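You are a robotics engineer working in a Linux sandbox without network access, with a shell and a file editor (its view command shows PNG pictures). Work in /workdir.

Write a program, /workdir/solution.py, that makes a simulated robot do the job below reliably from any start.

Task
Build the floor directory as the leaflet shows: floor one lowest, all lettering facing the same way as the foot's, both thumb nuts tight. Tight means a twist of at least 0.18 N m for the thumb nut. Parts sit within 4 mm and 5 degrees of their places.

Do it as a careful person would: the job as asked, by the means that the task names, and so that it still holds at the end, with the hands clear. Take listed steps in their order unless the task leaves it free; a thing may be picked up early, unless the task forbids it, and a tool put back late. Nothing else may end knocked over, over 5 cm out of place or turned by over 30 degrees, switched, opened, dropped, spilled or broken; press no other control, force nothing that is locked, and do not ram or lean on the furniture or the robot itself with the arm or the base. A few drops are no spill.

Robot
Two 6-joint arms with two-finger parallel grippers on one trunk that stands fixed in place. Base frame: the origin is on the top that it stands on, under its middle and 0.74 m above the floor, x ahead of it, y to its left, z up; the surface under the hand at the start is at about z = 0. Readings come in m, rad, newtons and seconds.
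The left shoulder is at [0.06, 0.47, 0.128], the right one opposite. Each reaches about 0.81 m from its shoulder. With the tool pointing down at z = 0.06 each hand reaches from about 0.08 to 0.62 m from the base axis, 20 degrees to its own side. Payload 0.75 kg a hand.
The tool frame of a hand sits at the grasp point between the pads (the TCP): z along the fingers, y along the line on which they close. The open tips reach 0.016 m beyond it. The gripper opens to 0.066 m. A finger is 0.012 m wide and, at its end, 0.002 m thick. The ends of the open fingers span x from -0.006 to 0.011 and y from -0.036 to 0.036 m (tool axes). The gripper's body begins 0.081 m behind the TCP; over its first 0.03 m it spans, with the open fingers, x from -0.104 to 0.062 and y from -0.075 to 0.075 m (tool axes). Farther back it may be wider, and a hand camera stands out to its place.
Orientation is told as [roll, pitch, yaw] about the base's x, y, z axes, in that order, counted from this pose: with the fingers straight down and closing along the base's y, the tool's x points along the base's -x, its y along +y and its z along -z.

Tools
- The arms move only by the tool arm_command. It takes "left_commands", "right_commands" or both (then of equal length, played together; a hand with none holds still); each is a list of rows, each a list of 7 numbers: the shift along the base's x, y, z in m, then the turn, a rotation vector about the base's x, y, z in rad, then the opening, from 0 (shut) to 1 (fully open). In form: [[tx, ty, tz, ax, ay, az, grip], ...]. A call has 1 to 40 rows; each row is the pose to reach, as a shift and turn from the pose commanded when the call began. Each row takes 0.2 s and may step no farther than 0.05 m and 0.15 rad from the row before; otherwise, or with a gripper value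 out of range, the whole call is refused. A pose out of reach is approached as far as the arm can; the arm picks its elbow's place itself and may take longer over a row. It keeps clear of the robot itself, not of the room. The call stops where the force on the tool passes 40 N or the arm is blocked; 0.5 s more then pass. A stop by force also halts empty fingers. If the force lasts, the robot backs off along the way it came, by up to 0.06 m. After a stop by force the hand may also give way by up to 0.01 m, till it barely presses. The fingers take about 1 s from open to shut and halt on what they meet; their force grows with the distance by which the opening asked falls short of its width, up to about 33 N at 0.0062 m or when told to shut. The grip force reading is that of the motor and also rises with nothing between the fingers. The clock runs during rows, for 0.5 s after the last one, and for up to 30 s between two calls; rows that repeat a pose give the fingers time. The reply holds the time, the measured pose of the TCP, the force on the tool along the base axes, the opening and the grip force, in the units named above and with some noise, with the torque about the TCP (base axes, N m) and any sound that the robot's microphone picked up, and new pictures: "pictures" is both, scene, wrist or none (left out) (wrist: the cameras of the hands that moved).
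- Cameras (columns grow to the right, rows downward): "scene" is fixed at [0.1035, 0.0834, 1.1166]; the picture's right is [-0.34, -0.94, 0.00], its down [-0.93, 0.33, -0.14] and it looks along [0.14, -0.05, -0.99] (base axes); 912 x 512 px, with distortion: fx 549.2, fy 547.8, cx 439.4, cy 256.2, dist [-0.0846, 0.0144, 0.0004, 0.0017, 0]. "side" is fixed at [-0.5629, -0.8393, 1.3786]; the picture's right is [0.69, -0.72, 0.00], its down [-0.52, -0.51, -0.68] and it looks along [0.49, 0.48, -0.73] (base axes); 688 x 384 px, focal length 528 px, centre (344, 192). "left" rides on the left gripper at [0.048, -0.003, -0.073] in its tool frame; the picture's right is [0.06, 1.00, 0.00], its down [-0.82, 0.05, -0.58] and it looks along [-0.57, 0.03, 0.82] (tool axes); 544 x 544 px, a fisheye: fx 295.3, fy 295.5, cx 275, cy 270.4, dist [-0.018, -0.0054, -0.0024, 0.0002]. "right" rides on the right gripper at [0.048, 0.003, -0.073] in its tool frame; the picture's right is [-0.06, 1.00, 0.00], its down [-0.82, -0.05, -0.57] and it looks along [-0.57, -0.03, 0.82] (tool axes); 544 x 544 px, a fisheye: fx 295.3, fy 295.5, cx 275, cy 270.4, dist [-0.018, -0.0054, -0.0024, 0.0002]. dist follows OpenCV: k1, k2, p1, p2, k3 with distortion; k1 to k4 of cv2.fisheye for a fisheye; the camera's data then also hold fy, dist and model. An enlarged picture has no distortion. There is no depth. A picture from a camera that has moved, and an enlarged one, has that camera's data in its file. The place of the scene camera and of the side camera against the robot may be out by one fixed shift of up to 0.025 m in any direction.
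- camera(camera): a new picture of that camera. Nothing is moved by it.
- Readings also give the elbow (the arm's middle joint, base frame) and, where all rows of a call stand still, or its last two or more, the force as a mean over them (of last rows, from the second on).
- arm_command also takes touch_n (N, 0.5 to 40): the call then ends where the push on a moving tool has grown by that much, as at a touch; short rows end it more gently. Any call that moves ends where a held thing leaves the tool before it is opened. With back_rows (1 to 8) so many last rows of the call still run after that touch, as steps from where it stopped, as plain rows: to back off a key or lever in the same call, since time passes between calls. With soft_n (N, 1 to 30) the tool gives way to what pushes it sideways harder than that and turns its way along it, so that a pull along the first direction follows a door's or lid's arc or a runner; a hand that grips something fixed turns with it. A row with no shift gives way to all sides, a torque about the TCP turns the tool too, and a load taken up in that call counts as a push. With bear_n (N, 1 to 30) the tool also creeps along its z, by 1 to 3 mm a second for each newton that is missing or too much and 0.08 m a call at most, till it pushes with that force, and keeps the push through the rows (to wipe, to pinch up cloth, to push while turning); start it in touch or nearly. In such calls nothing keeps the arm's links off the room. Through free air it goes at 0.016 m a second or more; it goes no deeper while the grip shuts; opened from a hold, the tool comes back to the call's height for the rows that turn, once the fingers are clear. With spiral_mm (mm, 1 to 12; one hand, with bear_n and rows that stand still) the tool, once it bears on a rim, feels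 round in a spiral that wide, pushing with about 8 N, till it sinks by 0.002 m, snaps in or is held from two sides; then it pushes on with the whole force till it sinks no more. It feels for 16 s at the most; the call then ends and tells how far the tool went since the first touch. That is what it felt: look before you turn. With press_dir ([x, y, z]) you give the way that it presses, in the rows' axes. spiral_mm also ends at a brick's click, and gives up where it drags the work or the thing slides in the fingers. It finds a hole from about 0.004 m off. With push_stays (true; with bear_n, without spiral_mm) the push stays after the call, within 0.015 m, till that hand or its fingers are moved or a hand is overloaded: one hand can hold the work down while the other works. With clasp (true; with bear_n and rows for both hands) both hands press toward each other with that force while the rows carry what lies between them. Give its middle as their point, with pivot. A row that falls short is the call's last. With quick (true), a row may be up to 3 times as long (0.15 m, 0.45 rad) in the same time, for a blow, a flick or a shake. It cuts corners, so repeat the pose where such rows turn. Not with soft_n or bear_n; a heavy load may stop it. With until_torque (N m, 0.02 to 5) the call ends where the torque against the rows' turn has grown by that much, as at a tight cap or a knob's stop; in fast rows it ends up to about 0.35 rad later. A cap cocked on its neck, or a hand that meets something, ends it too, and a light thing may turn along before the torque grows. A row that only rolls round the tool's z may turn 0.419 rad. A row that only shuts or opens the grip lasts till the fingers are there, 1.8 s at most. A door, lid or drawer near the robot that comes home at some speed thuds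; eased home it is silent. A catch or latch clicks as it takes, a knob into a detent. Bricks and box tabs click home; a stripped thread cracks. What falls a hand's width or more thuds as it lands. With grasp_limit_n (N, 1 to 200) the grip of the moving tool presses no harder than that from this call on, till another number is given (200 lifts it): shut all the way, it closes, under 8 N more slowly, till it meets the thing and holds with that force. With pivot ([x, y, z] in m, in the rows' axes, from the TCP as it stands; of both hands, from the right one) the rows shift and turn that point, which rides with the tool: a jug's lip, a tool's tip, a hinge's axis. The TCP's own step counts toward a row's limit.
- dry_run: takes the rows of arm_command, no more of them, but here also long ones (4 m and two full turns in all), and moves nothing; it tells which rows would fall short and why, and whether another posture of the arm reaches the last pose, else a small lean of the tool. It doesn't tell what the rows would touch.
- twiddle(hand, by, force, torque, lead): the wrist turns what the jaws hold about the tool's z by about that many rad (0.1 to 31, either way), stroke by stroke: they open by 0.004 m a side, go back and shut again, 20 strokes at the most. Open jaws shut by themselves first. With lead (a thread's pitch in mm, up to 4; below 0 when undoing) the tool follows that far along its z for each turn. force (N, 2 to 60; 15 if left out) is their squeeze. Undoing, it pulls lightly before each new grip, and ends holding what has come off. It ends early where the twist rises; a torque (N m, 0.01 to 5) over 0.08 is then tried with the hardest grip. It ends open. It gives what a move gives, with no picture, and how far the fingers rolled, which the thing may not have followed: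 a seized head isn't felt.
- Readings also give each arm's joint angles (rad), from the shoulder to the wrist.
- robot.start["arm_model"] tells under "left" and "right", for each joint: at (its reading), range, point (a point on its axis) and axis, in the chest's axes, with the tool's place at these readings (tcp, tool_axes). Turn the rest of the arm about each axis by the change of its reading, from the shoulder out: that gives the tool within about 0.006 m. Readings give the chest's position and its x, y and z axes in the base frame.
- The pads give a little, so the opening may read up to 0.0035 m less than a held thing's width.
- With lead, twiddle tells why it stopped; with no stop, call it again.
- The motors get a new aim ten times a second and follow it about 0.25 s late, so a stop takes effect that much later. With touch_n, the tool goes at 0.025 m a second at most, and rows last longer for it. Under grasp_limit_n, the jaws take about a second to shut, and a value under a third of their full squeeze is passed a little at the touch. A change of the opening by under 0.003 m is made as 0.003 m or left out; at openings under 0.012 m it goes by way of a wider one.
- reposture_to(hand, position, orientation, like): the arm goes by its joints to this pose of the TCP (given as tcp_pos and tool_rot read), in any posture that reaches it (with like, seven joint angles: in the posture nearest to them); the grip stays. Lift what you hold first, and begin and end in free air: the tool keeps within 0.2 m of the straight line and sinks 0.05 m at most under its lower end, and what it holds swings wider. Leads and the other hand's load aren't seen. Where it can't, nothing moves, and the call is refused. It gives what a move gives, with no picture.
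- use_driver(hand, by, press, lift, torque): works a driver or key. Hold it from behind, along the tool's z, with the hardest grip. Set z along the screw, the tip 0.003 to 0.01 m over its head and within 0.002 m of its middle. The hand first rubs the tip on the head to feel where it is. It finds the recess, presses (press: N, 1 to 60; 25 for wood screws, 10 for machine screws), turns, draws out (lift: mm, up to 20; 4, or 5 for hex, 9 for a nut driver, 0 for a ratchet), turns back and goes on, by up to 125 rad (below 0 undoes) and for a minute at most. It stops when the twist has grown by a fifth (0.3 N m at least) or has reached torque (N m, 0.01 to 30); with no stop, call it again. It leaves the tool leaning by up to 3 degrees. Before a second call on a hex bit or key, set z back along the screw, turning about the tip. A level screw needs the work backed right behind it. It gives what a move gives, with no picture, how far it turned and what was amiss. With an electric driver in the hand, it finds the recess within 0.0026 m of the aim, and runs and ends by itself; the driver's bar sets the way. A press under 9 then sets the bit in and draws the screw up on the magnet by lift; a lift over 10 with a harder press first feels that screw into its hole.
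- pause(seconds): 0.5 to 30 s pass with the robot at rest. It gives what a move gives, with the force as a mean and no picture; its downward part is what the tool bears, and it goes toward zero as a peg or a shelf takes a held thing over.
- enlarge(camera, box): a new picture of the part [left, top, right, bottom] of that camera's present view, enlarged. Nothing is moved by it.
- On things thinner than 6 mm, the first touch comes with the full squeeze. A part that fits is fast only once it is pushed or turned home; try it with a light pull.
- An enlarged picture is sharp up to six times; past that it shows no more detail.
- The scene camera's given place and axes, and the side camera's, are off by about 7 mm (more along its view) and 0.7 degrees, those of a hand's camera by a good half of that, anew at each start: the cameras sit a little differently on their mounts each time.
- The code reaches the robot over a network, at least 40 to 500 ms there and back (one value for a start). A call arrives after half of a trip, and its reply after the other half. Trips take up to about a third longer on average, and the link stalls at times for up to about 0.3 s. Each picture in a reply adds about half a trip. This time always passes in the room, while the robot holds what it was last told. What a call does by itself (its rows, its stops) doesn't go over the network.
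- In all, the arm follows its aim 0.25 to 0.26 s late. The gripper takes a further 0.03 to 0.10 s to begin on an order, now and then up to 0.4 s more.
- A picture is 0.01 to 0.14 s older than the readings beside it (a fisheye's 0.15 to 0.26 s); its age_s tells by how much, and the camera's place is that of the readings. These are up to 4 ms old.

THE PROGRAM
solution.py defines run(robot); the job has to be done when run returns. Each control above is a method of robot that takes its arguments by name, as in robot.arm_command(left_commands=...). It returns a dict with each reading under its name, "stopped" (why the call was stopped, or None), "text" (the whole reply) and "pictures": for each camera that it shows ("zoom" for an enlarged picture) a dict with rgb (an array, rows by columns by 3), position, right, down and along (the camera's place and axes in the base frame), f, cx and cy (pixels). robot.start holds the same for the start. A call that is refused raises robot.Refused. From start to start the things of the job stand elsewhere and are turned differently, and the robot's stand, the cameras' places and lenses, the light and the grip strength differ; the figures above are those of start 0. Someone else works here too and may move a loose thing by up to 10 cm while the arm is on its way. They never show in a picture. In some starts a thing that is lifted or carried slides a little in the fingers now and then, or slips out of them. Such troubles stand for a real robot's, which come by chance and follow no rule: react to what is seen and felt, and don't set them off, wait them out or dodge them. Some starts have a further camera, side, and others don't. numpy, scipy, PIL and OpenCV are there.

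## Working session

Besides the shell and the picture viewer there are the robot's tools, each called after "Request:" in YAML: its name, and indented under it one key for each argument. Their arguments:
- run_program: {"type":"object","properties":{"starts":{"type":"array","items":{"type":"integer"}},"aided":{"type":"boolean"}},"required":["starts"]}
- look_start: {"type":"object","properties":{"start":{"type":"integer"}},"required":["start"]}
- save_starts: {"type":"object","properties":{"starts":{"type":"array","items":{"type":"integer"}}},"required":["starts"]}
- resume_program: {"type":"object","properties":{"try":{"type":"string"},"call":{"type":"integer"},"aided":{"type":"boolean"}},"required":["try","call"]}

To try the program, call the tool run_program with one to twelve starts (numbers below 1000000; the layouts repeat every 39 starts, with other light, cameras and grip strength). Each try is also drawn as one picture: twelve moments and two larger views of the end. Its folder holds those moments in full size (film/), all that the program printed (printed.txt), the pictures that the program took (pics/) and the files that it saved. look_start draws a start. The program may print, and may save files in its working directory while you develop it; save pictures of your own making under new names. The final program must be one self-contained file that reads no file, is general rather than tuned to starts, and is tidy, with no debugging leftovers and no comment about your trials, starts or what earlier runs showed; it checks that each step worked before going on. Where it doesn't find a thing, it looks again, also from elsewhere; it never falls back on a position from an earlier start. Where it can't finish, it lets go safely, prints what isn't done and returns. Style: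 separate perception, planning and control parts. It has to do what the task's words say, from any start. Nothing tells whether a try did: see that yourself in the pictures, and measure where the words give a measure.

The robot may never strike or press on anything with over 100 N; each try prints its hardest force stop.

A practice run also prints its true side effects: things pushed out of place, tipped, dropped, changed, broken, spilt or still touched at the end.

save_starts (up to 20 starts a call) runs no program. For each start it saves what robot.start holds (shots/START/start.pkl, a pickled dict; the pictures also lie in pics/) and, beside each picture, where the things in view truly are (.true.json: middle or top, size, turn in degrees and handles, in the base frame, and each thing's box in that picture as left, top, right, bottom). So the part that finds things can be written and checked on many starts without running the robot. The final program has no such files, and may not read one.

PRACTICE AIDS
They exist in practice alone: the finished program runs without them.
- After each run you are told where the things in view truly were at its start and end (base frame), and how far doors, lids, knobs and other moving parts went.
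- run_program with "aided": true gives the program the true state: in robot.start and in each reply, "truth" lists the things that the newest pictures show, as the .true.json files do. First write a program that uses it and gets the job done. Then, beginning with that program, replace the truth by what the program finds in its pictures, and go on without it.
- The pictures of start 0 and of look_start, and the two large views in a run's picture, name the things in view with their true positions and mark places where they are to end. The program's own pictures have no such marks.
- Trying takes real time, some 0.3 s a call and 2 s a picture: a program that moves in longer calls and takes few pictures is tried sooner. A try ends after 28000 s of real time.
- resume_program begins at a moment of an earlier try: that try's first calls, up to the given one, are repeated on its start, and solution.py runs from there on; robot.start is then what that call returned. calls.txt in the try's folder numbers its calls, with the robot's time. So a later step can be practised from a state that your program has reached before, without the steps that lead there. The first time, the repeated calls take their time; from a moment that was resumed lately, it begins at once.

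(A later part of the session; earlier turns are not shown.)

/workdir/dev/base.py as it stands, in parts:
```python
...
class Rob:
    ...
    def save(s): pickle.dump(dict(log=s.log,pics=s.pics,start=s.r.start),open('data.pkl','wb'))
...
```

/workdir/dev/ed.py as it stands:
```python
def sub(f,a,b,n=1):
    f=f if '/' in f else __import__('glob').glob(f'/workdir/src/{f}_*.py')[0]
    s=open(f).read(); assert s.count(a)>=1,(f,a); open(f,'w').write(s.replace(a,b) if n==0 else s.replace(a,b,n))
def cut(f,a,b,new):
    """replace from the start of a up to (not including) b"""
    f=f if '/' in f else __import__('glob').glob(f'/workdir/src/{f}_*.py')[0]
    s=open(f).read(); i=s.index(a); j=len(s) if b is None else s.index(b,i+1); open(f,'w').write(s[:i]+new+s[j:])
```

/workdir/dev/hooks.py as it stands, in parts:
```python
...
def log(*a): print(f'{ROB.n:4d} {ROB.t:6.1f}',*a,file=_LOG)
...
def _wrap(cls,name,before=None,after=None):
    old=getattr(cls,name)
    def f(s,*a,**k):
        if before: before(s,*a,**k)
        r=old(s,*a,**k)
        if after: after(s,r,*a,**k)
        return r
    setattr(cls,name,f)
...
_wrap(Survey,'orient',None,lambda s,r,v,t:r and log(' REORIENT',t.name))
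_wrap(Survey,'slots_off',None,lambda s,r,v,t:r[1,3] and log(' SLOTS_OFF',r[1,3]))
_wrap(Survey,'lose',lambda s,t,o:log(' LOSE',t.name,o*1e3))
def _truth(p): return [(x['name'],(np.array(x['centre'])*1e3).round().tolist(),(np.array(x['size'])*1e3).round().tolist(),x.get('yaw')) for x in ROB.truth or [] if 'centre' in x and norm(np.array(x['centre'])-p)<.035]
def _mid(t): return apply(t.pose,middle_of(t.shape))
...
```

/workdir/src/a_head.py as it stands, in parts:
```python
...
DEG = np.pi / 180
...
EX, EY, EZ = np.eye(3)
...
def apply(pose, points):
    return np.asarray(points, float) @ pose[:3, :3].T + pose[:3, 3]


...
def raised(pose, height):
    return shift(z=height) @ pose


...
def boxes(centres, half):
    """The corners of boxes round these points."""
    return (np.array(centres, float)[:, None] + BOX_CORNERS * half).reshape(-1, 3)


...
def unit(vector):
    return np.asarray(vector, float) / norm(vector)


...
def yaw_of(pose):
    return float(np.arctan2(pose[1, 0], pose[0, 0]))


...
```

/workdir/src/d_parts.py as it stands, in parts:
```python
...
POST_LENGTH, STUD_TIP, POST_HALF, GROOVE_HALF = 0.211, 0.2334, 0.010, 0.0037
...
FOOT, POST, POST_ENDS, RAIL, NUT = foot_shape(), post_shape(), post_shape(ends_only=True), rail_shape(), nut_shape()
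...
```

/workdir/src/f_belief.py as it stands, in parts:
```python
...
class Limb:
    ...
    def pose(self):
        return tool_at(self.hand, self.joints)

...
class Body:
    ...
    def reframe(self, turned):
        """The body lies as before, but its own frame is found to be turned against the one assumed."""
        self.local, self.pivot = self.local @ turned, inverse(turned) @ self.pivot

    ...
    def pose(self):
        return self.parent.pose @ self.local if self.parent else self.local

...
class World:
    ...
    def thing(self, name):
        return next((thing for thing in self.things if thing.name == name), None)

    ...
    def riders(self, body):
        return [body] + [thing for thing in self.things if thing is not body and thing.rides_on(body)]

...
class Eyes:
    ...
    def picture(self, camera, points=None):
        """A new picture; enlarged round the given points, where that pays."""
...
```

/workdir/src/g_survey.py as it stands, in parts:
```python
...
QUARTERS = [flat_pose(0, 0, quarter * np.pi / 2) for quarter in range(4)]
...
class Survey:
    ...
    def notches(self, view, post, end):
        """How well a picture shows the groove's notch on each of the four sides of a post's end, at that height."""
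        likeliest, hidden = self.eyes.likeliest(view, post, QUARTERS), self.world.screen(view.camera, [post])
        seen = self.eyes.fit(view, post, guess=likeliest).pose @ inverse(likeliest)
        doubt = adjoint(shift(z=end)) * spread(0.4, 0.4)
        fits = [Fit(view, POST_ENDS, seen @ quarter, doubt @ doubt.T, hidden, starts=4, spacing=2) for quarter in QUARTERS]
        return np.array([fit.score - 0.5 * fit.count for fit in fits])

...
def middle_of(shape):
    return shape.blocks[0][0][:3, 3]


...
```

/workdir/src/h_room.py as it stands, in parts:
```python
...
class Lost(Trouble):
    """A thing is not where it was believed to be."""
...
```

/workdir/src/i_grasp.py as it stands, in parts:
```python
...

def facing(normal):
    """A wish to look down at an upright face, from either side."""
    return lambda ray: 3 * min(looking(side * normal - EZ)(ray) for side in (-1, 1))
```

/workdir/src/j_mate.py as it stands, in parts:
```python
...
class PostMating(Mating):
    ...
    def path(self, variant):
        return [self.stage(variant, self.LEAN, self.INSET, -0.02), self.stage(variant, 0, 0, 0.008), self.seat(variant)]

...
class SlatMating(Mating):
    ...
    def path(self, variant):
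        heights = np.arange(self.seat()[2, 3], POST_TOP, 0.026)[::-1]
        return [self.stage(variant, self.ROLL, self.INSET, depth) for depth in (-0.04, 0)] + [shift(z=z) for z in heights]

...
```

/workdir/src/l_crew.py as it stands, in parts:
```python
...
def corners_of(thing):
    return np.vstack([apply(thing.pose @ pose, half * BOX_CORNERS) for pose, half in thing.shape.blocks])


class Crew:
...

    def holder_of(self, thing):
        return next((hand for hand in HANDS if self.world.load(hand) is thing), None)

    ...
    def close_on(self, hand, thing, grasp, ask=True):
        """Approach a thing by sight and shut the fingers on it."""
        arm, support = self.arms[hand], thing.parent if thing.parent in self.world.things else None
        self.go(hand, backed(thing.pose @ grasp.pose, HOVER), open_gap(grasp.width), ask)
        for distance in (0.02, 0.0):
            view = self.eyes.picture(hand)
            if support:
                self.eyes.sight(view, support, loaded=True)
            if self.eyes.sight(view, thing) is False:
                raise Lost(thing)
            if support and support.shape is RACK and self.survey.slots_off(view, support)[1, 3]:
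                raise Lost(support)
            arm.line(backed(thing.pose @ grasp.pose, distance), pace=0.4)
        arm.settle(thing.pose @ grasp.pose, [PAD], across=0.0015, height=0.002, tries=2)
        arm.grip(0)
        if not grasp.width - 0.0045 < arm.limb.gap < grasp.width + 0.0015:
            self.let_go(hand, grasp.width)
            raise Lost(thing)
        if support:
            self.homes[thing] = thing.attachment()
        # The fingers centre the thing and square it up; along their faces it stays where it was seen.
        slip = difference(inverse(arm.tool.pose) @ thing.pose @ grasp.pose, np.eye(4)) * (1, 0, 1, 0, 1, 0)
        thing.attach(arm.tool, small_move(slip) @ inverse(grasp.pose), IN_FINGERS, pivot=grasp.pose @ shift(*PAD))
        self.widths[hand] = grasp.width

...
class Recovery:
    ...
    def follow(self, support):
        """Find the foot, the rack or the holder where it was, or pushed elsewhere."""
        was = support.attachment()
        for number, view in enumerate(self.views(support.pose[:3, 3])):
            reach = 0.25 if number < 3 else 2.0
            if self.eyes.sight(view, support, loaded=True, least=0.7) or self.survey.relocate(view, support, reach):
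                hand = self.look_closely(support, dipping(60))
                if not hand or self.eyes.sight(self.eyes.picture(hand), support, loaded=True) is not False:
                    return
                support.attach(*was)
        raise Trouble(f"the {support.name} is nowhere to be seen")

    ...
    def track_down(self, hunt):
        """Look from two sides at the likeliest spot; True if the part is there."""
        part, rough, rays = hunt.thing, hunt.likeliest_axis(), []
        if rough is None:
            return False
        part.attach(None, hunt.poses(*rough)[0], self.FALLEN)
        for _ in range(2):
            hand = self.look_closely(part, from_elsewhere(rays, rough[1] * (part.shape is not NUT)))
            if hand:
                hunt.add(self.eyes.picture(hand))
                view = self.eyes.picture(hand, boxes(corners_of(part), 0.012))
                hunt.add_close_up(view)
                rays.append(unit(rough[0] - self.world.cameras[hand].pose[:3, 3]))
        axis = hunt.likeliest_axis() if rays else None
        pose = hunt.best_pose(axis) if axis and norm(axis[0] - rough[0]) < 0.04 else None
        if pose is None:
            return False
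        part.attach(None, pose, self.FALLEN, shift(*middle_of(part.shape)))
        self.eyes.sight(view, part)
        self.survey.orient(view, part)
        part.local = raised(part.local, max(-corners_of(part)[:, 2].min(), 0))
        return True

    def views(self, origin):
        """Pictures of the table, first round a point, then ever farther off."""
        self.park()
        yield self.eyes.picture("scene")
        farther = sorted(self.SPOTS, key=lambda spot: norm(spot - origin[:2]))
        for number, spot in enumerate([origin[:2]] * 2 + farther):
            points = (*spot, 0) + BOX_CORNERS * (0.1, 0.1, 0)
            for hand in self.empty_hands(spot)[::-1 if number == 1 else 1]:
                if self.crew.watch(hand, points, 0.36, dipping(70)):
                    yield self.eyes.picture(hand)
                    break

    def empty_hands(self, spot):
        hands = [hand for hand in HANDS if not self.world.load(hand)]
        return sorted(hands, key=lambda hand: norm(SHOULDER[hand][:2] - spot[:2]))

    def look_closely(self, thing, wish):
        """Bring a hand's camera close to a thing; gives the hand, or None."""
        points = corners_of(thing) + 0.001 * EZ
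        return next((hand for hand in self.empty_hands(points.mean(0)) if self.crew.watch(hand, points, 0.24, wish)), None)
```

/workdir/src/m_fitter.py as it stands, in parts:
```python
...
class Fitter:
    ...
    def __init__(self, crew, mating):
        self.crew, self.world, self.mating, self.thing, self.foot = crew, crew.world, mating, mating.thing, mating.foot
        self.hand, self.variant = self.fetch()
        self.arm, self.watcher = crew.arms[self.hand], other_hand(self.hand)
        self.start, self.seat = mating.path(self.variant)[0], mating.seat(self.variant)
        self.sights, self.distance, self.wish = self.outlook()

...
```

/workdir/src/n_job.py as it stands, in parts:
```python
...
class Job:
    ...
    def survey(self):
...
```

```bash
cd /workdir && cat > /tmp/e.py <<'EOF'
import sys; sys.path.insert(0,'dev')
from ed import *
s=open('src/l_crew.py').read()
i=s.index('    def empty_hands(self, spot):')
moved=s[i:].rstrip('\n')+'\n'
open('src/l_crew.py','w').write(s[:i].rstrip('\n')+'\n\n\n')
sub('l','self.empty_hands(','self.crew.empty_hands(',0)
sub('l','self.look_closely(','self.crew.look_closely(',0)
moved=moved.replace('self.crew.watch','self.watch')
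sub('l','''    def holder_of(self, thing):''',moved+'''
    def find_groove(self, post):
        """Look at a post's ends from two sides, and settle by the notch in them which way its groove faces."""
        axis, rays, support = post.pose[:3, 2], [], np.zeros(4)
        for _ in range(2):
            hand = self.look_closely(post, end_on(rays, axis))
            if hand:
                rays.append(unit(apply(post.pose, middle_of(POST)) - self.world.cameras[hand].pose[:3, 3]))
                end = POST_LENGTH * (rays[-1] @ axis < 0)
                view = self.eyes.picture(hand, apply(post.pose, boxes([end * EZ], 0.02)))
                support += self.survey.notches(view, post, end)
        post.reframe(QUARTERS[int(np.argmax(support))])

    def holder_of(self, thing):''')
sub('l','''        part.local = raised(part.local, max(-corners_of(part)[:, 2].min(), 0))
''','''        part.local = raised(part.local, max(-corners_of(part)[:, 2].min(), 0))
        if part.shape is POST:
            self.crew.find_groove(part)
''')
sub('i','''def facing(normal):''','''def end_on(rays, axis):
    """A wish to look at an end of an axis, a little from the side, and not as these rays do."""
    return lambda ray: 15 * (abs(ray @ axis) - 0.88) ** 2 + sum(6 * ray @ other for other in rays)


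def facing(normal):''')
sub('n','''                raise Lost(thing)

    def mating(self''','''                raise Lost(thing)
        for post in world.riders(world.thing("holder"))[1:]:
            crew.find_groove(post)

    def mating(self''')
sub('./dev/hooks.py','''_wrap(Survey,'slots_off',''','''_wrap(Survey,'notches',None,lambda s,r,v,p,e:log(' NOTCHES',v.camera,p.name,r,'ray',unit(_mid(p)-s.world.cameras[v.camera].pose[:3,3]).round(2).tolist()))
_wrap(Crew,'find_groove',None,lambda s,r,p:log(' GROOVE',p.name,p.pose[:3,0].round(2).tolist(),round(yaw_of(p.pose)/DEG),_truth(_mid(p))))
_wrap(Survey,'slots_off',''')
EOF
python3 /tmp/e.py; grep -n "look_closely\|empty_hands" src/*.py dev/hooks.py; sed -n 120,175p dev/hooks.py | cut -c1-260; for r in 197 199 200 201 205; do echo == $r; grep -E "TROUBLE|WITHDRAW|TRACKED|LOSE" runs/035_start$r/log.txt | grep -v "until_torque\|'roll'" | cut -c1-150; done
```

```text
src/l_crew.py:65:    def empty_hands(self, spot):
src/l_crew.py:69:    def look_closely(self, thing, wish):
src/l_crew.py:72:        return next((hand for hand in self.empty_hands(points.mean(0)) if self.watch(hand, points, 0.24, wish)), None)
src/l_crew.py:78:            hand = self.look_closely(post, end_on(rays, axis))
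src/l_crew.py:267:                hand = self.crew.look_closely(support, dipping(60))
src/l_crew.py:301:        hand = self.crew.look_closely(part, facing(part.parent.pose[:3, 1]))
src/l_crew.py:317:            hand = self.crew.look_closely(part, from_elsewhere(rays, rough[1] * (part.shape is not NUT)))
src/l_crew.py:342:            for hand in self.crew.empty_hands(spot)[::-1 if number == 1 else 1]:
    t=s.world.load(s.hand); plan=t and DROPS.get(t.name)
    if not plan or k or s.opening>0: return _send(s,aims,*a,**k)
    if _ROWS[0]+len(aims)<plan[0]: _ROWS[0]+=len(aims); return _send(s,aims,*a,**k)
    n=max(plan.pop(0)-_ROWS[0],1); _ROWS[0]=0; _send(s,aims[:n])
    log('DROP',t.name,_mid(t)*1e3); print('DROP',t.name,end=' '); s.opening=s.limb.gap+.008
    with contextlib.suppress(Stopped): _send(s,(aims[n:]+aims[-1:]*2)[:2])
    with contextlib.suppress(Stopped): _send(s,[s.aim]*4)
    s.opening=s.limb.gap; _W=JOB.crew.widths; _W[s.hand]=-1
    raise Stopped('dropped')
Arm.send=_send2
def drops(seed,names=PARTS,most=60,each=1):
    r=np.random.default_rng(seed+int(os.path.basename(os.getcwd()).split('_')[1][5:]))
    return {n:r.integers(3,most,each).tolist() for n in names}
_wrap(Fitter,'off',None,lambda s,r,*a:log(' off',r.ravel()*1e3))
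_ink=ink
def ink(w,v,t,T,p):
    r=_ink(w,v,t,T,p); _INK.append(r*1e3); return r
_INK=[]; _lw=lettered_way
def lettered_way(w,v,t):
    _INK.clear(); r=_lw(w,v,t); log('  ink',t.name,' '.join('-' if x!=x else f'{x:.0f}' for x in _INK)); return r
_wrap(Job,'look_over',None,lambda s,r:(log(' LEAN',s.world.thing('rail').local[:3,3]*1e3,[t.name for t in r],_truth(_mid(s.world.thing('rail')))),print(f"lean {s.world.thing('rail').local[1,3]*1e3:.1f}",end=' ')))
_wrap(Job,'last_look',None,lambda s,r:[log(' FINAL',t.name,_place(t.local)) for t in s.world.riders(s.world.thing('foot'))[1:]])
_wrap(Arm,'follow',None,lambda s,r,p,*a,**k:LEADS and log('  follow',s.hand,'err',difference(tool_at(s.hand,p[-1]),s.tool.pose)[:3]*1e3,'q',np.round(p[-1],2).tolist(),'dq',(p[-1]-s.limb.joints)*1e3,'aim-read',(joints_for(s.hand,s.aim,s.limb.read)-s.limb.read)*
QUIT=True; VERBOSE=False; LEADS=False; STOPAT=None
SNAP=False; UNTIL=None; PEEK=False
def run(robot):
    global ROB,JOB
    ROB=_Rob(robot); t=robot.start['time_s']
    if t>0:
        start=os.path.basename(os.getcwd()).split('_')[1]
        F=sorted(glob.glob(f'/workdir/runs/*_{start}*/ck_*.pkl'),key=lambda f:(round(abs(float(f.split('_')[-1][:-4])-t),1),[-ord(c) for c in f]))
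        ROB.n=int(F[0].split('_')[-2]); JOB=_U(open(F[0],'rb')).load(); log('RESUMED',F[0],t)
    else: JOB=Job(ROB)
    c=JOB.crew; c.survey.__dict__.pop('astray',None); JOB.troubles=(Trouble,ROB.Refused,np.linalg.LinAlgError)
    for o,k,v in ((c,'views',{}),(c,'shunned',[]),(c,'homes',{})): o.__dict__.setdefault(k,v)
    try: JOB.work()
    except Exception as e:
        log(traceback.format_exc()); print('FAILED',repr(e))
        if not isinstance(e,RuntimeError): JOB.give_up()
    print('done',JOB.done[-1:],ROB.n,round(ROB.t)); log('END',f'real {time.time()-_T0:.0f}')
== 197
  32   73.4 CLOSE_ON right first post pad[  0.   0. 196.] z[0.0, 0.0, -1.0] x[1.0, -0.0, 0.0]
  63  122.8 CLOSE_ON right second post pad[  0.   0. 196.] z[-0.5, 0.0, -0.87] x[0.9, 0.0, -0.5]
 104  195.6 WITHDRAW
 124  223.8 WITHDRAW
 149  259.3 CLOSE_ON left red pad[-86.   0.  14.] z[0.67, 0.0, -0.74] x[0.7, -0.0, 0.7]
 160  281.5 CLOSE_ON right red pad[ 8.6  0.  14. ] z[-0.21, 0.0, -0.98] x[1.0, 0.0, -0.2]
 197  346.9 CLOSE_ON right orange pad[86.  0. 14.] z[-0.5, 0.0, -0.87] x[0.9, 0.0, -0.5]
 208  368.6 CLOSE_ON left orange pad[-86.   0.  14.] z[0.67, 0.0, -0.74] x[0.7, -0.0, 0.7]
 219  388.7 CLOSE_ON right orange pad[-8.6  0.  14. ] z[-0.34, 0.0, -0.94] x[0.9, 0.0, -0.3]
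 253  444.1 CLOSE_ON left yellow pad[-86.   0.  14.] z[0.67, 0.0, -0.74] x[0.7, -0.0, 0.7]
 263  464.1 CLOSE_ON right yellow pad[-8.6  0.  14. ] z[-0.34, 0.0, -0.94] x[0.9, 0.0, -0.3]
 296  516.0 CLOSE_ON left green pad[86.  0. 14.] z[-0.67, 0.0, -0.74] x[-0.7, 0.0, 0.7]
 307  541.0 CLOSE_ON right green pad[-17.2   0.   14. ] z[-0.21, 0.0, -0.98] x[1.0, 0.0, -0.2]
 341  600.7 CLOSE_ON left blue pad[86.  0. 14.] z[-0.67, 0.0, -0.74] x[-0.7, 0.0, 0.7]
 352  624.8 CLOSE_ON right blue pad[-17.2   0.   14. ] z[-0.21, 0.0, -0.98] x[1.0, 0.0, -0.2]
 386  685.1 CLOSE_ON left purple pad[-51.6   0.   14. ] z[0.34, 0.0, -0.94] x[0.9, -0.0, 0.3]
 420  742.6 CLOSE_ON left grey pad[-17.2   0.   14. ] z[0.5, 0.0, -0.87] x[0.9, -0.0, 0.5]
 459  797.8 CLOSE_ON right rail pad[0. 0. 7.] z[0.34, 0.0, -0.94] x[0.9, -0.0, 0.3]
 492  848.5 CLOSE_ON right first nut pad[ 0.   3.5 11. ] z[0.0, 0.0, -1.0] x[0.0, 1.0, 0.0]
 623 1055.0 CLOSE_ON left second nut pad[-0.  -3.4 10.4] z[0.0, 0.17, -0.98] x[-0.0, -1.0, -0.2]
 779 1274.2 CLOSE_ON left plate pad[-5.7  0.  33. ] z[0.67, 0.0, -0.74] x[0.7, -0.0, 0.7]
 806 1325.5 WITHDRAW
== 199
  32   82.6 CLOSE_ON right first post pad[  0.   0. 196.] z[0.26, 0.0, -0.97] x[-1.0, 0.0, -0.3]
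  66  153.5 CLOSE_ON right second post pad[  0.   0. 196.] z[-0.71, 0.0, -0.71] x[0.7, 0.0, -0.7]
 111  248.5 WITHDRAW
 136  303.2 WITHDRAW
 157  348.4 WITHDRAW
 195  423.3 CLOSE_ON left red pad[-8.6  0.  14. ] z[0.21, 0.0, -0.98] x[-1.0, 0.0, -0.2]
 230  501.0 CLOSE_ON left orange pad[ 8.6  0.  14. ] z[0.34, 0.0, -0.94] x[-0.9, 0.0, -0.3]
 271  583.0 CLOSE_ON left yellow pad[ 0.  0. 14.] z[0.21, 0.0, -0.98] x[-1.0, 0.0, -0.2]
 309  656.9 CLOSE_ON left green pad[ 0.  0. 14.] z[0.21, 0.0, -0.98] x[-1.0, 0.0, -0.2]
 348  734.1 CLOSE_ON left blue pad[ 0.  0. 14.] z[0.21, 0.0, -0.98] x[-1.0, 0.0, -0.2]
 379  795.6 WITHDRAW
 402  841.3 CLOSE_ON left purple pad[ 0.  0. 14.] z[0.21, 0.0, -0.98] x[-1.0, 0.0, -0.2]
 441  915.1 CLOSE_ON left grey pad[ 0.  0. 14.] z[0.21, 0.0, -0.98] x[1.0, -0.0, 0.2]
 480  991.1 CLOSE_ON right rail pad[0. 0. 7.] z[0.57, 0.0, -0.82] x[-0.8, 0.0, -0.6]
 511 1053.3 CLOSE_ON left first nut pad[-0.  -3.5 11. ] z[0.0, 0.0, -1.0] x[-0.0, -1.0, -0.0]
 666 1339.6 CLOSE_ON right second nut pad[ 3.5  0.  11. ] z[0.0, 0.0, -1.0] x[1.0, -0.0, 0.0]
 813 1615.7 CLOSE_ON left plate pad[-5.7  0.  33. ] z[0.34, 0.0, -0.94] x[0.9, -0.0, 0.3]
== 200
  32   62.5 CLOSE_ON right first post pad[  0.   0. 196.] z[0.0, 0.0, -1.0] x[1.0, -0.0, 0.0]
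  66  113.6 CLOSE_ON right second post pad[  0.   0. 196.] z[-0.5, 0.0, -0.87] x[0.9, 0.0, -0.5]
 112  191.7 CLOSE_ON left red pad[ 0.  0. 14.] z[0.21, 0.0, -0.98] x[-1.0, 0.0, -0.2]
 147  253.6 CLOSE_ON left orange pad[ 8.6  0.  14. ] z[0.34, 0.0, -0.94] x[-0.9, 0.0, -0.3]
 179  300.9 CLOSE_ON left yellow pad[ 8.6  0.  14. ] z[0.34, 0.0, -0.94] x[-0.9, 0.0, -0.3]
 210  346.4 CLOSE_ON left green pad[ 8.6  0.  14. ] z[0.34, 0.0, -0.94] x[-0.9, 0.0, -0.3]
 245  396.3 CLOSE_ON left blue pad[ 8.6  0.  14. ] z[0.34, 0.0, -0.94] x[-0.9, 0.0, -0.3]
 284  449.8 CLOSE_ON left purple pad[ 8.6  0.  14. ] z[0.34, 0.0, -0.94] x[-0.9, 0.0, -0.3]
 315  491.6 CLOSE_ON left grey pad[ 0.  0. 14.] z[0.34, 0.0, -0.94] x[-0.9, 0.0, -0.3]
 352  541.1 CLOSE_ON right rail pad[0. 0. 7.] z[-0.34, 0.0, -0.94] x[-0.9, 0.0, 0.3]
 354  547.0 TROUBLE the rail is not where it should be ['fetch', 'bring', 'pick', 'close_on']
 363  561.4  LOSE rail [ 433.1 -450.2    0.1]
 371  576.5  TRACKED True rail [ 456.1 -451.    11.2] up [-0.01, -0.03, 1.0] yaw 174 []
 371  576.5 CLOSE_ON right rail pad[0. 0. 7.] z[0.34, 0.0, -0.94] x[0.9, -0.0, 0.3]
 402  620.7 CLOSE_ON right first nut pad[-3.   1.7 10.4] z[0.15, -0.09, -0.98] x[-0.9, 0.5, -0.2]
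 536  818.4 CLOSE_ON right second nut pad[ 3.  -1.7 11.6] z[0.15, -0.09, -0.98] x[0.9, -0.5, 0.2]
 552  848.9 CLOSE_ON left second nut pad[ 0.   3.5 11. ] z[0.0, 0.0, -1.0] x[0.0, 1.0, 0.0]
 575  889.3 WITHDRAW
 697 1050.7 CLOSE_ON left plate pad[-5.7  0.  33. ] z[0.5, 0.0, -0.87] x[-0.9, 0.0, -0.5]
== 201
  32   65.7 CLOSE_ON right first post pad[  0.   0. 196.] z[0.0, 0.0, -1.0] x[-1.0, 0.0, 0.0]
  71  125.5 CLOSE_ON right second post pad[  0.   0. 196.] z[-0.5, 0.0, -0.87] x[0.9, 0.0, -0.5]
 108  173.4 CLOSE_ON right red pad[51.6  0.  14. ] z[-0.5, 0.0, -0.87] x[0.9, 0.0, -0.5]
 120  197.5 CLOSE_ON left red pad[-86.   -2.3  13. ] z[0.34, 0.94, 0.0] x[0.9, -0.3, 0.0]
 131  216.4 CLOSE_ON right red pad[ 8.6  0.  14. ] z[-0.21, 0.0, -0.98] x[1.0, 0.0, -0.2]
 170  285.7 CLOSE_ON right orange pad[51.6  0.  14. ] z[-0.5, 0.0, -0.87] x[0.9, 0.0, -0.5]
 181  307.3 CLOSE_ON left orange pad[-86.   0.  14.] z[0.67, 0.0, -0.74] x[0.7, -0.0, 0.7]
 192  325.9 CLOSE_ON right orange pad[-8.6  0.  14. ] z[-0.34, 0.0, -0.94] x[0.9, 0.0, -0.3]
 231  383.5 CLOSE_ON left yellow pad[-86.   0.  14.] z[0.67, 0.0, -0.74] x[0.7, -0.0, 0.7]
 241  403.0 CLOSE_ON right yellow pad[-8.6  0.  14. ] z[-0.34, 0.0, -0.94] x[0.9, 0.0, -0.3]
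 278  456.3 CLOSE_ON left green pad[86.  0. 14.] z[-0.67, 0.0, -0.74] x[-0.7, 0.0, 0.7]
 289  481.7 CLOSE_ON right green pad[-17.2   0.   14. ] z[-0.21, 0.0, -0.98] x[1.0, 0.0, -0.2]
 324  538.4 CLOSE_ON left blue pad[51.6  0.  14. ] z[0.0, 0.0, -1.0] x[-1.0, 0.0, 0.0]
 335  558.4 CLOSE_ON right blue pad[-86.   0.  14.] z[0.5, 0.0, -0.87] x[0.9, -0.0, 0.5]
 348  584.9 CLOSE_ON left blue pad[86.  0. 12.] z[0.0, 0.0, 1.0] x[-1.0, 0.0, 0.0]
 360  610.1 CLOSE_ON right blue pad[ 0.  0. 14.] z[-0.21, 0.0, -0.98] x[1.0, 0.0, -0.2]
 395  669.0 CLOSE_ON left purple pad[-51.6   0.   14. ] z[0.34, 0.0, -0.94] x[0.9, -0.0, 0.3]
 405  683.9  LOSE rail [ 488.2 -306.8    0. ]
 434  730.2 CLOSE_ON left grey pad[-17.2   0.   14. ] z[0.5, 0.0, -0.87] x[0.9, -0.0, 0.5]
 477  789.0 TROUBLE the rail is not where it should be ['_run_module_as_main', '_run_code', '<module>', 'run', 'work', 'persist', 'fit']
 485  803.2  LOSE rail [ 488.2 -306.8 -500. ]
 493  817.1  TRACKED True rail [ 487.3 -306.7   11.5] up [0.01, -0.04, 1.0] yaw 77 []
 493  817.1 CLOSE_ON right rail pad[0. 0. 7.] z[-0.34, 0.0, -0.94] x[-0.9, 0.0, 0.3]
 526  863.4 CLOSE_ON left first nut pad[ 0.  0. 11.] z[0.0, 0.5, -0.87] x[0.0, 0.9, 0.5]
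 541  895.7 CLOSE_ON right first nut pad[ 3.5  0.  11. ] z[0.0, 0.0, -1.0] x[1.0, -0.0, 0.0]
 679 1092.2 CLOSE_ON right second nut pad[ 3.4  0.  11.9] z[0.26, 0.0, -0.97] x[1.0, -0.0, 0.3]
 696 1124.1 CLOSE_ON left second nut pad[-3.  -1.7 10.4] z[0.15, 0.09, -0.98] x[-0.9, -0.5, -0.2]
 851 1353.1 CLOSE_ON left plate pad[-5.7  0.  33. ] z[0.67, 0.0, -0.74] x[0.7, -0.0, 0.7]
== 205
  32   67.0 CLOSE_ON right first post pad[  0.   0. 196.] z[0.0, 0.0, -1.0] x[1.0, -0.0, 0.0]
  64  117.3 CLOSE_ON right second post pad[  0.   0. 196.] z[-0.5, 0.0, -0.87] x[0.9, 0.0, -0.5]
 108  188.0 CLOSE_ON left red pad[-8.6  0.  14. ] z[0.21, 0.0, -0.98] x[-1.0, 0.0, -0.2]
 119  213.1 CLOSE_ON right red pad[86.  -2.3 13. ] z[0.0, 1.0, 0.0] x[-1.0, 0.0, 0.0]
 130  236.1 CLOSE_ON left red pad[-86.   0.  12.] z[0.0, 0.0, 1.0] x[1.0, 0.0, 0.0]
 143  260.8 CLOSE_ON right red pad[ 8.6  0.  14. ] z[-0.21, 0.0, -0.98] x[1.0, 0.0, -0.2]
 184  334.0 CLOSE_ON left orange pad[ 8.6  0.  14. ] z[0.34, 0.0, -0.94] x[-0.9, 0.0, -0.3]
 221  397.3 CLOSE_ON left yellow pad[ 8.6  0.  14. ] z[0.34, 0.0, -0.94] x[-0.9, 0.0, -0.3]
 260  456.2 CLOSE_ON left green pad[ 8.6  0.  14. ] z[0.34, 0.0, -0.94] x[-0.9, 0.0, -0.3]
 300  516.0 CLOSE_ON left blue pad[ 8.6  0.  14. ] z[0.34, 0.0, -0.94] x[-0.9, 0.0, -0.3]
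 339  573.4 CLOSE_ON left purple pad[ 0.  0. 14.] z[0.34, 0.0, -0.94] x[-0.9, 0.0, -0.3]
 380  633.0 CLOSE_ON left grey pad[ 0.  0. 14.] z[0.34, 0.0, -0.94] x[-0.9, 0.0, -0.3]
 419  688.5 CLOSE_ON right rail pad[0. 0. 7.] z[-0.34, 0.0, -0.94] x[0.9, 0.0, -0.3]
 451  736.9 WITHDRAW
 469  753.8 CLOSE_ON right first nut pad[ 1.8  3.  11. ] z[0.0, 0.0, -1.0] x[0.5, 0.9, 0.0]
 604  958.4 CLOSE_ON right second nut pad[ 0.   3.4 11.6] z[0.0, 0.17, -0.98] x[0.0, 1.0, 0.2]
 620  986.5 CLOSE_ON left second nut pad[-1.8 -3.  11. ] z[0.0, 0.0, -1.0] x[-0.5, -0.9, -0.0]
 762 1205.8 CLOSE_ON left plate pad[ 0.  0. 33.] z[0.5, 0.0, -0.87] x[0.9, -0.0, 0.5]
```

```bash
cd /workdir && grep -v " fit " runs/035_start199/log.txt | awk '$1>=76 && $1<=190' | cut -c1-175 | sed 's/ sd \[[^]]*\]//' | grep -v CHECKPOINT | head -100; sed -n 1,95p src/j_mate.py
```

```text
  77  177.2  travel left [342.7 561.7 320.3] err [-2.7 -1.7 -0.3]
  80  185.4  travel right [287.3  92.6 248.9] err [-2.7 -2.4  6.1]
  81  190.2  travel left [329.  239.8 104.3] err [ 0.2 -1.3 -1.5]
  83  190.2  measured [-115.3    6.    57.1] [12.8 13.1 -0.4] pad[  0.3  -0.1 195.8] z[-0.7, -0.01, -0.71] x[0.7, 0.0, -0.7]
  87  199.5  hover True [-0.5 -0.5 -0.9] F [ 0.7  0.2 -6.8]
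  89  199.5  measured [-112.4    4.5   45.7] [13.  13.1 -0.1] pad[  0.3  -0.2 195.7] z[-0.7, -0.01, -0.71] x[0.7, 0.0, -0.7]
  89  199.5   worst foot [-0.   1.5  0.4]
  90  207.7  travel left [225.6 141.7  99. ] err [-0.3 -1.   3.8]
  92  207.7  measured [-111.5    6.2   51.5] [13.3 12.7 -0.4] pad[  0.2  -0.2 195.7] z[-0.71, -0.01, -0.7] x[0.7, 0.0, -0.7]
  93  215.4  travel left [326.4 239.4 102.4] err [-0.2  0.2 -0.4]
 100  228.3  hover True [ 0.5  0.9 -0.9] F [-2.5 -5.3 -4.3]
 101  230.2  slide [ 0.2 -1.   0.7] [ 0.1 -0.  -0.1] F [ 9.  13.7 -1.2]
 102  232.2  slide [1.5 3.9 2.3] [ 0.8 -0.  -0.2] F [ 9.2 13.9  0.3]
 103  233.9  slide [1.7 3.6 0.6] [0.8 0.  0.1] F [-0.8 -3.6  2.7]
 104  236.7  slide [-0.4  5.7  0.9] [0.5 0.3 0. ] F [ -5.8 -11.2  -3.6]
 105  239.8  slide [-0.4  5.8  3.1] [ 0.5  0.6 -0.1] F [ -7.6 -13.3  -2.9]
 106  241.7  slide [-1.2  5.5  5.7] [0.6 0.6 0.1] F [3.  0.7 7.2]
 107  245.0  slide [-0.7  5.3  0.4] [ 0.4  0.5 -0.1] F [-11.3 -16.6  -6.2]
 108  246.9  slide [ 2.4  0.7 -5.4] [-0.3 -0.6  0.2] F [-12.6 -21.2  -8.6]
 109  248.5  slide [-3.7 -1.3  0.6] [-0.3  0.6 -0. ] F [ 5.5  7.  11. ]
 111  248.5  measured [-113.    -0.1    8.6] [-0.1  1.  -0.4] pad[  0.6  -0.3 195.5] z[-0.71, -0.02, -0.71] x[0.7, 0.0, -0.7]
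 111  248.5  off [-4.6 -0.   0.6]
 111  248.5 WITHDRAW
 112  253.0  slide [-0.2 -2.1 -5.3] [-0.1 -0.2  0.7] F [-11.6 -19.9 -10.1]
 115  255.8  measured [-108.6    1.9   58.3] [12.6 12.3 -0.3] pad[  0.5  -0.3 195.8] z[-0.71, -0.02, -0.7] x[0.7, 0.0, -0.7]
 117  261.3  hover True [ 1.7 -0.4 -1.3] F [ 7.  14.4 -0.3]
 119  261.3  measured [-110.4    4.1   44.6] [12.7 13.  -0.2] pad[  0.5  -0.3 195.7] z[-0.71, -0.02, -0.7] x[0.7, 0.0, -0.7]
 119  261.3   worst foot [-0.1  1.6  0.4]
 120  269.6  travel left [225.4 142.6 100.7] err [ 0.1 -1.7  2. ]
 122  269.6  measured [-105.7    3.8   44.7] [12.7 12.1 -0.1] pad[  0.4  -0.3 195.7] z[-0.72, -0.02, -0.7] x[0.7, 0.0, -0.7]
 123  277.1  travel left [324.3 239.6  96.6] err [-0.5  0.8  2.2]
 130  290.1  hover True [-0.7 -1.4 -0.8] F [ 2.1  4.8 -0.4]
 131  292.0  slide [-0.1  2.5  3.3] [ 0.1  0.  -0.1] F [ 8.4 13.8 -0.7]
 132  293.8  slide [-1.2  0.9  4.8] [0.  0.3 0. ] F [6.  9.3 1.5]
 133  296.0  slide [-0.6  2.   7.4] [ 0.2  0.5 -0. ] F [ 7.7 12.6 -0.1]
 134  298.1  slide [-3.4  1.2 11.2] [ 0.2  1.  -0.2] F [ 0.8 -0.6  8.1]
 135  301.1  slide [-3.7  4.1  8.9] [1.  1.  0.2] F [ -6.4 -11.2  -2.8]
 136  303.2  slide [-4.3  4.7 12.8] [ 0.7  1.2 -0.3] F [-3.  -2.8  5.5]
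 136  303.2 WITHDRAW
 137  305.3  slide [0.1 2.5 0. ] [ 0.4 -0.   0. ] F [-0.4  0.7 -7.1]
 140  307.4  measured [-115.3    5.6   63.3] [13.1 14.1 -0.3] pad[  0.4  -0.4 195.7] z[-0.7, -0.03, -0.71] x[0.7, 0.0, -0.7]
 141  311.0  hover True [-1.3  0.4  0.6] F [2.  0.9 3.2]
 143  311.0  measured [-113.5    4.7   46.1] [13.1 13.3  0. ] pad[  0.5  -0.3 195.7] z[-0.7, -0.03, -0.71] x[0.7, 0.0, -0.7]
 143  311.0   worst foot [-0.1  1.4  0.3]
 144  319.2  travel left [224.  139.9 103.6] err [ 1.5  1.  -1. ]
 146  319.2  measured [-110.     3.9   42.2] [13.  12.3  0.2] pad[  0.4  -0.3 195.7] z[-0.71, -0.02, -0.71] x[0.7, 0.0, -0.7]
 147  327.1  travel left [323.  241.9  93.4] err [-1.4 -0.9  0.3]
 150  332.5  hover True [ 0.1 -1.4 -0.6] F [ 7.2 12.4 -1. ]
 151  334.3  slide [-0.9  1.4  1. ] [ 0.2  0.3 -0.1] F [ 8.5 13.4  1.2]
 152  336.4  slide [-0.6  5.4  3.5] [0.8 0.5 0.1] F [ 8.7 14.3  0.7]
 153  338.2  slide [0.8 5.6 4.8] [ 1.   0.3 -0.1] F [2.4 2.8 2.4]
 154  341.2  slide [-0.3  7.3  3.3] [1.4 0.3 0.2] F [ -7.1 -12.5  -3.4]
 155  343.1  slide [-1.4  6.7  6.6] [1.1 0.5 0.2] F [-3.7 -6.2  1.2]
 156  346.4  slide [-1.2  7.4  8.5] [1.3 0.6 0.2] F [ -6.8 -13.   -3.5]
 157  348.4  slide [-7.3  6.8 13. ] [ 0.8  1.9 -0.4] F [ 7.4  8.3 15. ]
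 157  348.4 WITHDRAW
 158  350.4  slide [-0.1  4.1 -1.1] [ 0.6  0.  -0.2] F [ -8.6 -15.   -7.6]
 161  352.7  measured [-117.5    7.6   62.6] [13.5 15.   0.2] pad[  0.6  -0.3 195.6] z[-0.68, -0.03, -0.73] x[0.7, -0.0, -0.7]
 164  360.5  hover True [-0.5 -0.3  0. ] F [ -5.8 -10.4  -4.2]
 166  360.5  measured [-113.     4.1   46.4] [13.  13.2 -0.1] pad[  0.6  -0.3 195.6] z[-0.68, -0.03, -0.73] x[0.7, -0.0, -0.7]
 166  360.5   worst foot [-0.1  1.4  0.3]
 167  369.0  travel left [227.  141.7 103. ] err [-1.4 -0.9 -0.5]
 169  369.0  measured [-112.4    4.8   47.9] [13.1 12.7 -0.2] pad[  0.6  -0.3 195.6] z[-0.69, -0.03, -0.73] x[0.7, -0.0, -0.7]
 170  377.0  travel left [320.8 243.2  91.8] err [ 1.3 -0.1 -1.4]
 178  391.8  hover True [ 0.2  0.7 -0.4] F [2.  1.7 1.5]
 179  393.7  slide [-0.3  0.1  0.8] [ 0.3  0.2 -0.2] F [ 9.2 14.6  0. ]
 180  395.7  slide [0.4 5.4 2.8] [ 0.9  0.1 -0. ] F [ 9.3 14.7  0.2]
 181  397.6  slide [-0.7  5.6  3.7] [1.2 0.5 0.3] F [6.5 6.8 3.8]
 182  400.6  slide [1.  7.  4.4] [ 0.8  0.3 -0.3] F [ -5.5 -11.9  -4.6]
 183  402.6  slide [-0.3  7.3  5.3] [1.3 0.4 0.2] F [ 2.4 -0.4  3.9]
 184  405.8  slide [-0.2  7.3  4. ] [ 1.   0.5 -0.2] F [ -7.6 -14.2  -5.4]
 185  407.6  slide [-2.4  6.4  6.2] [ 0.9  0.8 -0.1] F [-1.6 -5.   2.9]
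 186  410.8  slide [-1.2  6.2  3.3] [1.  0.7 0.2] F [-10.7 -18.   -8.1]
 187  412.6  slide [-1.   5.8  5. ] [0.8 0.6 0.1] F [4.9 5.9 6.2]
 188  414.7  slide [0.5 1.6 0.3] [ 0.5 -0.1  0.3] F [-12.3 -21.1  -8.4]
 189  416.5  slide [-3.2 -0.1  4. ] [0.2 0.6 0. ] F [2.5 5.5 5.1]
 190  418.3  slide [-4.9  0.1  4.2] [-0.1  0.9 -0. ] F [1.3 3.1 6.7]
# ======================================================================================================
# Planning: the matings
# ======================================================================================================

class Mating:
    """How a part goes to its place. A variant is one way to do it; path(variant) gives the part's poses from
    the hover to the seat in the foot's frame, and unfit(grasp) the hardship of doing it with a grasp."""

    RETREAT, LEAST = 0.05, 0.002

    def __init__(self, world, thing):
        self.world, self.thing, self.foot = world, thing, world.thing("foot")

    def built(self):
        return self.world.riders(self.foot)

    def posts(self):
        return sorted((thing for thing in self.built() if thing.shape is POST), key=lambda post: post.local[0, 3])

    def anchor(self, variant):
        """The foot's frame, shifted and turned to fit the tops of the posts, which have some play."""
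        tops = [apply(post.local, POST_LENGTH * EZ) for post in self.posts()]
        (x, y, z), (dx, dy, _) = (tops[0] + tops[1]) / 2, tops[1] - tops[0]
        return self.foot.pose @ flat_pose(x, y, np.arctan2(dy, dx), z - POST_TOP)

    def entered(self, variant):
        """The part's pose on the foot once it is in and let go."""
        return inverse(self.foot.pose) @ self.anchor(variant) @ self.seat(variant)

    def tools(self, variant, grasp):
        anchor = self.anchor(variant)
        tools = [anchor @ pose @ grasp.pose for pose in self.path(variant)]
        return tools + [self.retreat(tools[-1])]

    def retreat(self, tool):
        return backed(tool, self.RETREAT)

    def options(self, hand, grasps):
        """For each grasp, the least hardship of the mating, and the variant that has it."""
        rooms = functools.lru_cache(None)(
            lambda width: Room(self.world, hand, open_gap(width), self.built(), [self.thing], alone=True))
        options = []
        for grasp in grasps:
            unfit = self.unfit(grasp)
            costs = [unfit + rooms(grasp.width).cost(self.tools(variant, grasp), self.LEAST) if unfit < np.inf else unfit
                     for variant in self.variants]
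            options.append((min(costs), self.variants[int(np.argmin(costs))]))
        return options

    def easiest(self):
        """The hand, the grasp and the variant with which the part is best taken hold of in its place."""
        grasps = GRASPS[self.thing.shape]
        options = [(cost + grasp.cost, hand, grasp, variant) for hand in HANDS
                   for (cost, variant), grasp in zip(self.options(hand, grasps), grasps)]
        return min(options, key=lambda option: option[0])[1:]


class PostMating(Mating):
    """A post leans so that one corner dips into the socket, is pushed into the socket's corner, and rises upright."""

    LEAN, INSET = 13 * DEG, 0.005

    def __init__(self, world, thing, sides):
        super().__init__(world, thing)
        self.variants = [(side, np.array([u, v, 0])) for side in sides for u in (-1, 1) for v in (-1, 1)]

    def anchor(self, variant):
        return self.foot.pose

    def seat(self, variant):
        return flat_pose(variant[0] * SOCKET_X, 0, np.pi * (variant[0] > 0), SOCKET_FLOOR)

    def stage(self, variant, lean, inset, depth):
        corner = variant[1]
        upright = self.seat(variant) @ shift(*corner * (SOCKET_HALF - POST_HALF - inset) + (FOOT_TOP - SOCKET_FLOOR - depth) * EZ)
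        return pivoted(upright, POST_HALF * corner, lean * np.cross(EZ, corner))

    def path(self, variant):
        return [self.stage(variant, self.LEAN, self.INSET, -0.02), self.stage(variant, 0, 0, 0.008), self.seat(variant)]

    def unfit(self, grasp):
        return 0.0 if apply(grasp.pose, PAD)[2] > 0.17 else np.inf


class SlatMating(Mating):
    """A slat is rolled so that its lower edge finds the grooves, rolled back, and lowered onto the stack."""

    ROLL, INSET, LEAST = 33 * DEG, 0.0033, 0.003

    def __init__(self, world, thing, floor):
        super().__init__(world, thing)
        self.floor, self.variants = floor, [-1, 1]

    def seat(self, variant=None):
        return shift(z=FOOT_TOP + self.floor * SLAT_HEIGHT)
```

```bash
cd /workdir && cat > dev/mo.py <<'EOF'
import sys
from PIL import Image
r=sys.argv[1]; N=[int(a) for a in sys.argv[2:]]; c=3 if len(N)>4 else 2; s=500 if c==3 else 640
W=Image.new('RGB',(c*s,-(-len(N)//c)*s))
for k,n in enumerate(N): W.paste(Image.open(f'/workdir/runs/{r}/o_{n:04d}.jpg').resize((s,s)),((k%c)*s,(k//c)*s))
W.save('/workdir/v/a.png')
EOF
python3 dev/mo.py 035_start199 88 89 92 110 111 122; grep " fit " runs/035_start199/log.txt | awk '($1>=82 && $1<=92)||($1>=110&&$1<=122)' | cut -c1-110
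```

```text
  82  190.2   fit right foot        n=  0 m=0.00 |x|=0.0 [0. 0. 0.] [0. 0. 0.]
  82  190.2   fit right second post n=372 m=0.96 |x|=0.5 [-1.6  0.4  0.1] [ 0.1  0.4 -0.4]
  83  190.2   fit left  foot        n=523 m=0.88 |x|=1.4 [ 0.1  2.6 -0.7] [ 0.2 -0.1  0.3]
  83  190.2   fit left  second post n= 79 m=0.96 |x|=1.2 [-0.4 -0.4 -1.9] [-0.  -0.   0.1]
  88  199.5   fit right foot        n=  0 m=0.00 |x|=0.0 [0. 0. 0.] [0. 0. 0.]
  88  199.5   fit right second post n=372 m=0.98 |x|=0.4 [0.1 0.  0.3] [-0.  -0.  -0.1]
  89  199.5   fit left  foot        n=534 m=0.87 |x|=0.8 [ 0.7  0.1 -0.4] [ 0.1 -0.1  0. ]
  89  199.5   fit left  second post n= 95 m=0.99 |x|=0.4 [-0.3  0.4  0. ] [ 0.   0.1 -0. ]
  91  207.7   fit right foot        n=  0 m=0.00 |x|=0.0 [0. 0. 0.] [0. 0. 0.]
  91  207.7   fit right second post n=374 m=0.95 |x|=0.4 [0.2 0.  0.1] [-0.  -0.1 -0.2]
  92  207.7   fit left  foot        n=519 m=0.89 |x|=1.4 [-1.3 -0.4 -0.8] [-0.1 -0.1  0. ]
  92  207.7   fit left  second post n=121 m=0.98 |x|=2.2 [ 3.1 -0.4 -0.1] [-0.  -1.1  0. ]
 110  248.5   fit right foot        n= 15 m=1.00 |x|=0.6 [ 0.2 -0.7 -0.2] [-0.1 -0.   0. ]
 110  248.5   fit right second post n=373 m=0.97 |x|=0.4 [-1.5  0.8  0.3] [ 0.2  0.3 -0.4]
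 111  248.5   fit left  foot        n=492 m=0.88 |x|=0.6 [ 0.5  0.4 -0.1] [ 0.1 -0.1  0.1]
 111  248.5   fit left  second post n= 96 m=0.95 |x|=0.1 [ 0.  -0.1  0. ] [0. 0. 0.]
 114  255.8   fit right foot        n=  0 m=0.00 |x|=0.0 [0. 0. 0.] [0. 0. 0.]
 114  255.8   fit right second post n=371 m=0.96 |x|=0.1 [ 0.9  0.2 -0.1] [ 0.  -0.2 -0.3]
 115  255.8   fit left  foot        n=523 m=0.85 |x|=0.7 [ 0.8  0.1 -0.4] [ 0.  -0.1  0. ]
 115  255.8   fit left  second post n= 75 m=0.93 |x|=0.9 [ 0.4 -0.6 -0.9] [-0.1 -0.1  0.1]
 118  261.3   fit right foot        n=  0 m=0.00 |x|=0.0 [0. 0. 0.] [0. 0. 0.]
 118  261.3   fit right second post n=373 m=0.98 |x|=0.2 [-0.1  0.   0.2] [ 0.   0.  -0.1]
 119  261.3   fit left  foot        n=526 m=0.89 |x|=0.4 [ 0.5  0.  -0.2] [ 0. -0. -0.]
 119  261.3   fit left  second post n= 96 m=0.97 |x|=0.3 [-0.1  0.2 -0.1] [ 0.  0. -0.]
 121  269.6   fit right foot        n=  0 m=0.00 |x|=0.0 [0. 0. 0.] [0. 0. 0.]
 121  269.6   fit right second post n=372 m=0.94 |x|=0.3 [-0.1 -0.   0.1] [-0.   0.  -0.2]
 122  269.6   fit left  foot        n=505 m=0.90 |x|=0.8 [-0.5 -0.4 -0.4] [-0.1 -0.1  0. ]
 122  269.6   fit left  second post n=137 m=0.96 |x|=2.3 [3.4 0.2 0.2] [ 0.  -1.   0.5]
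```

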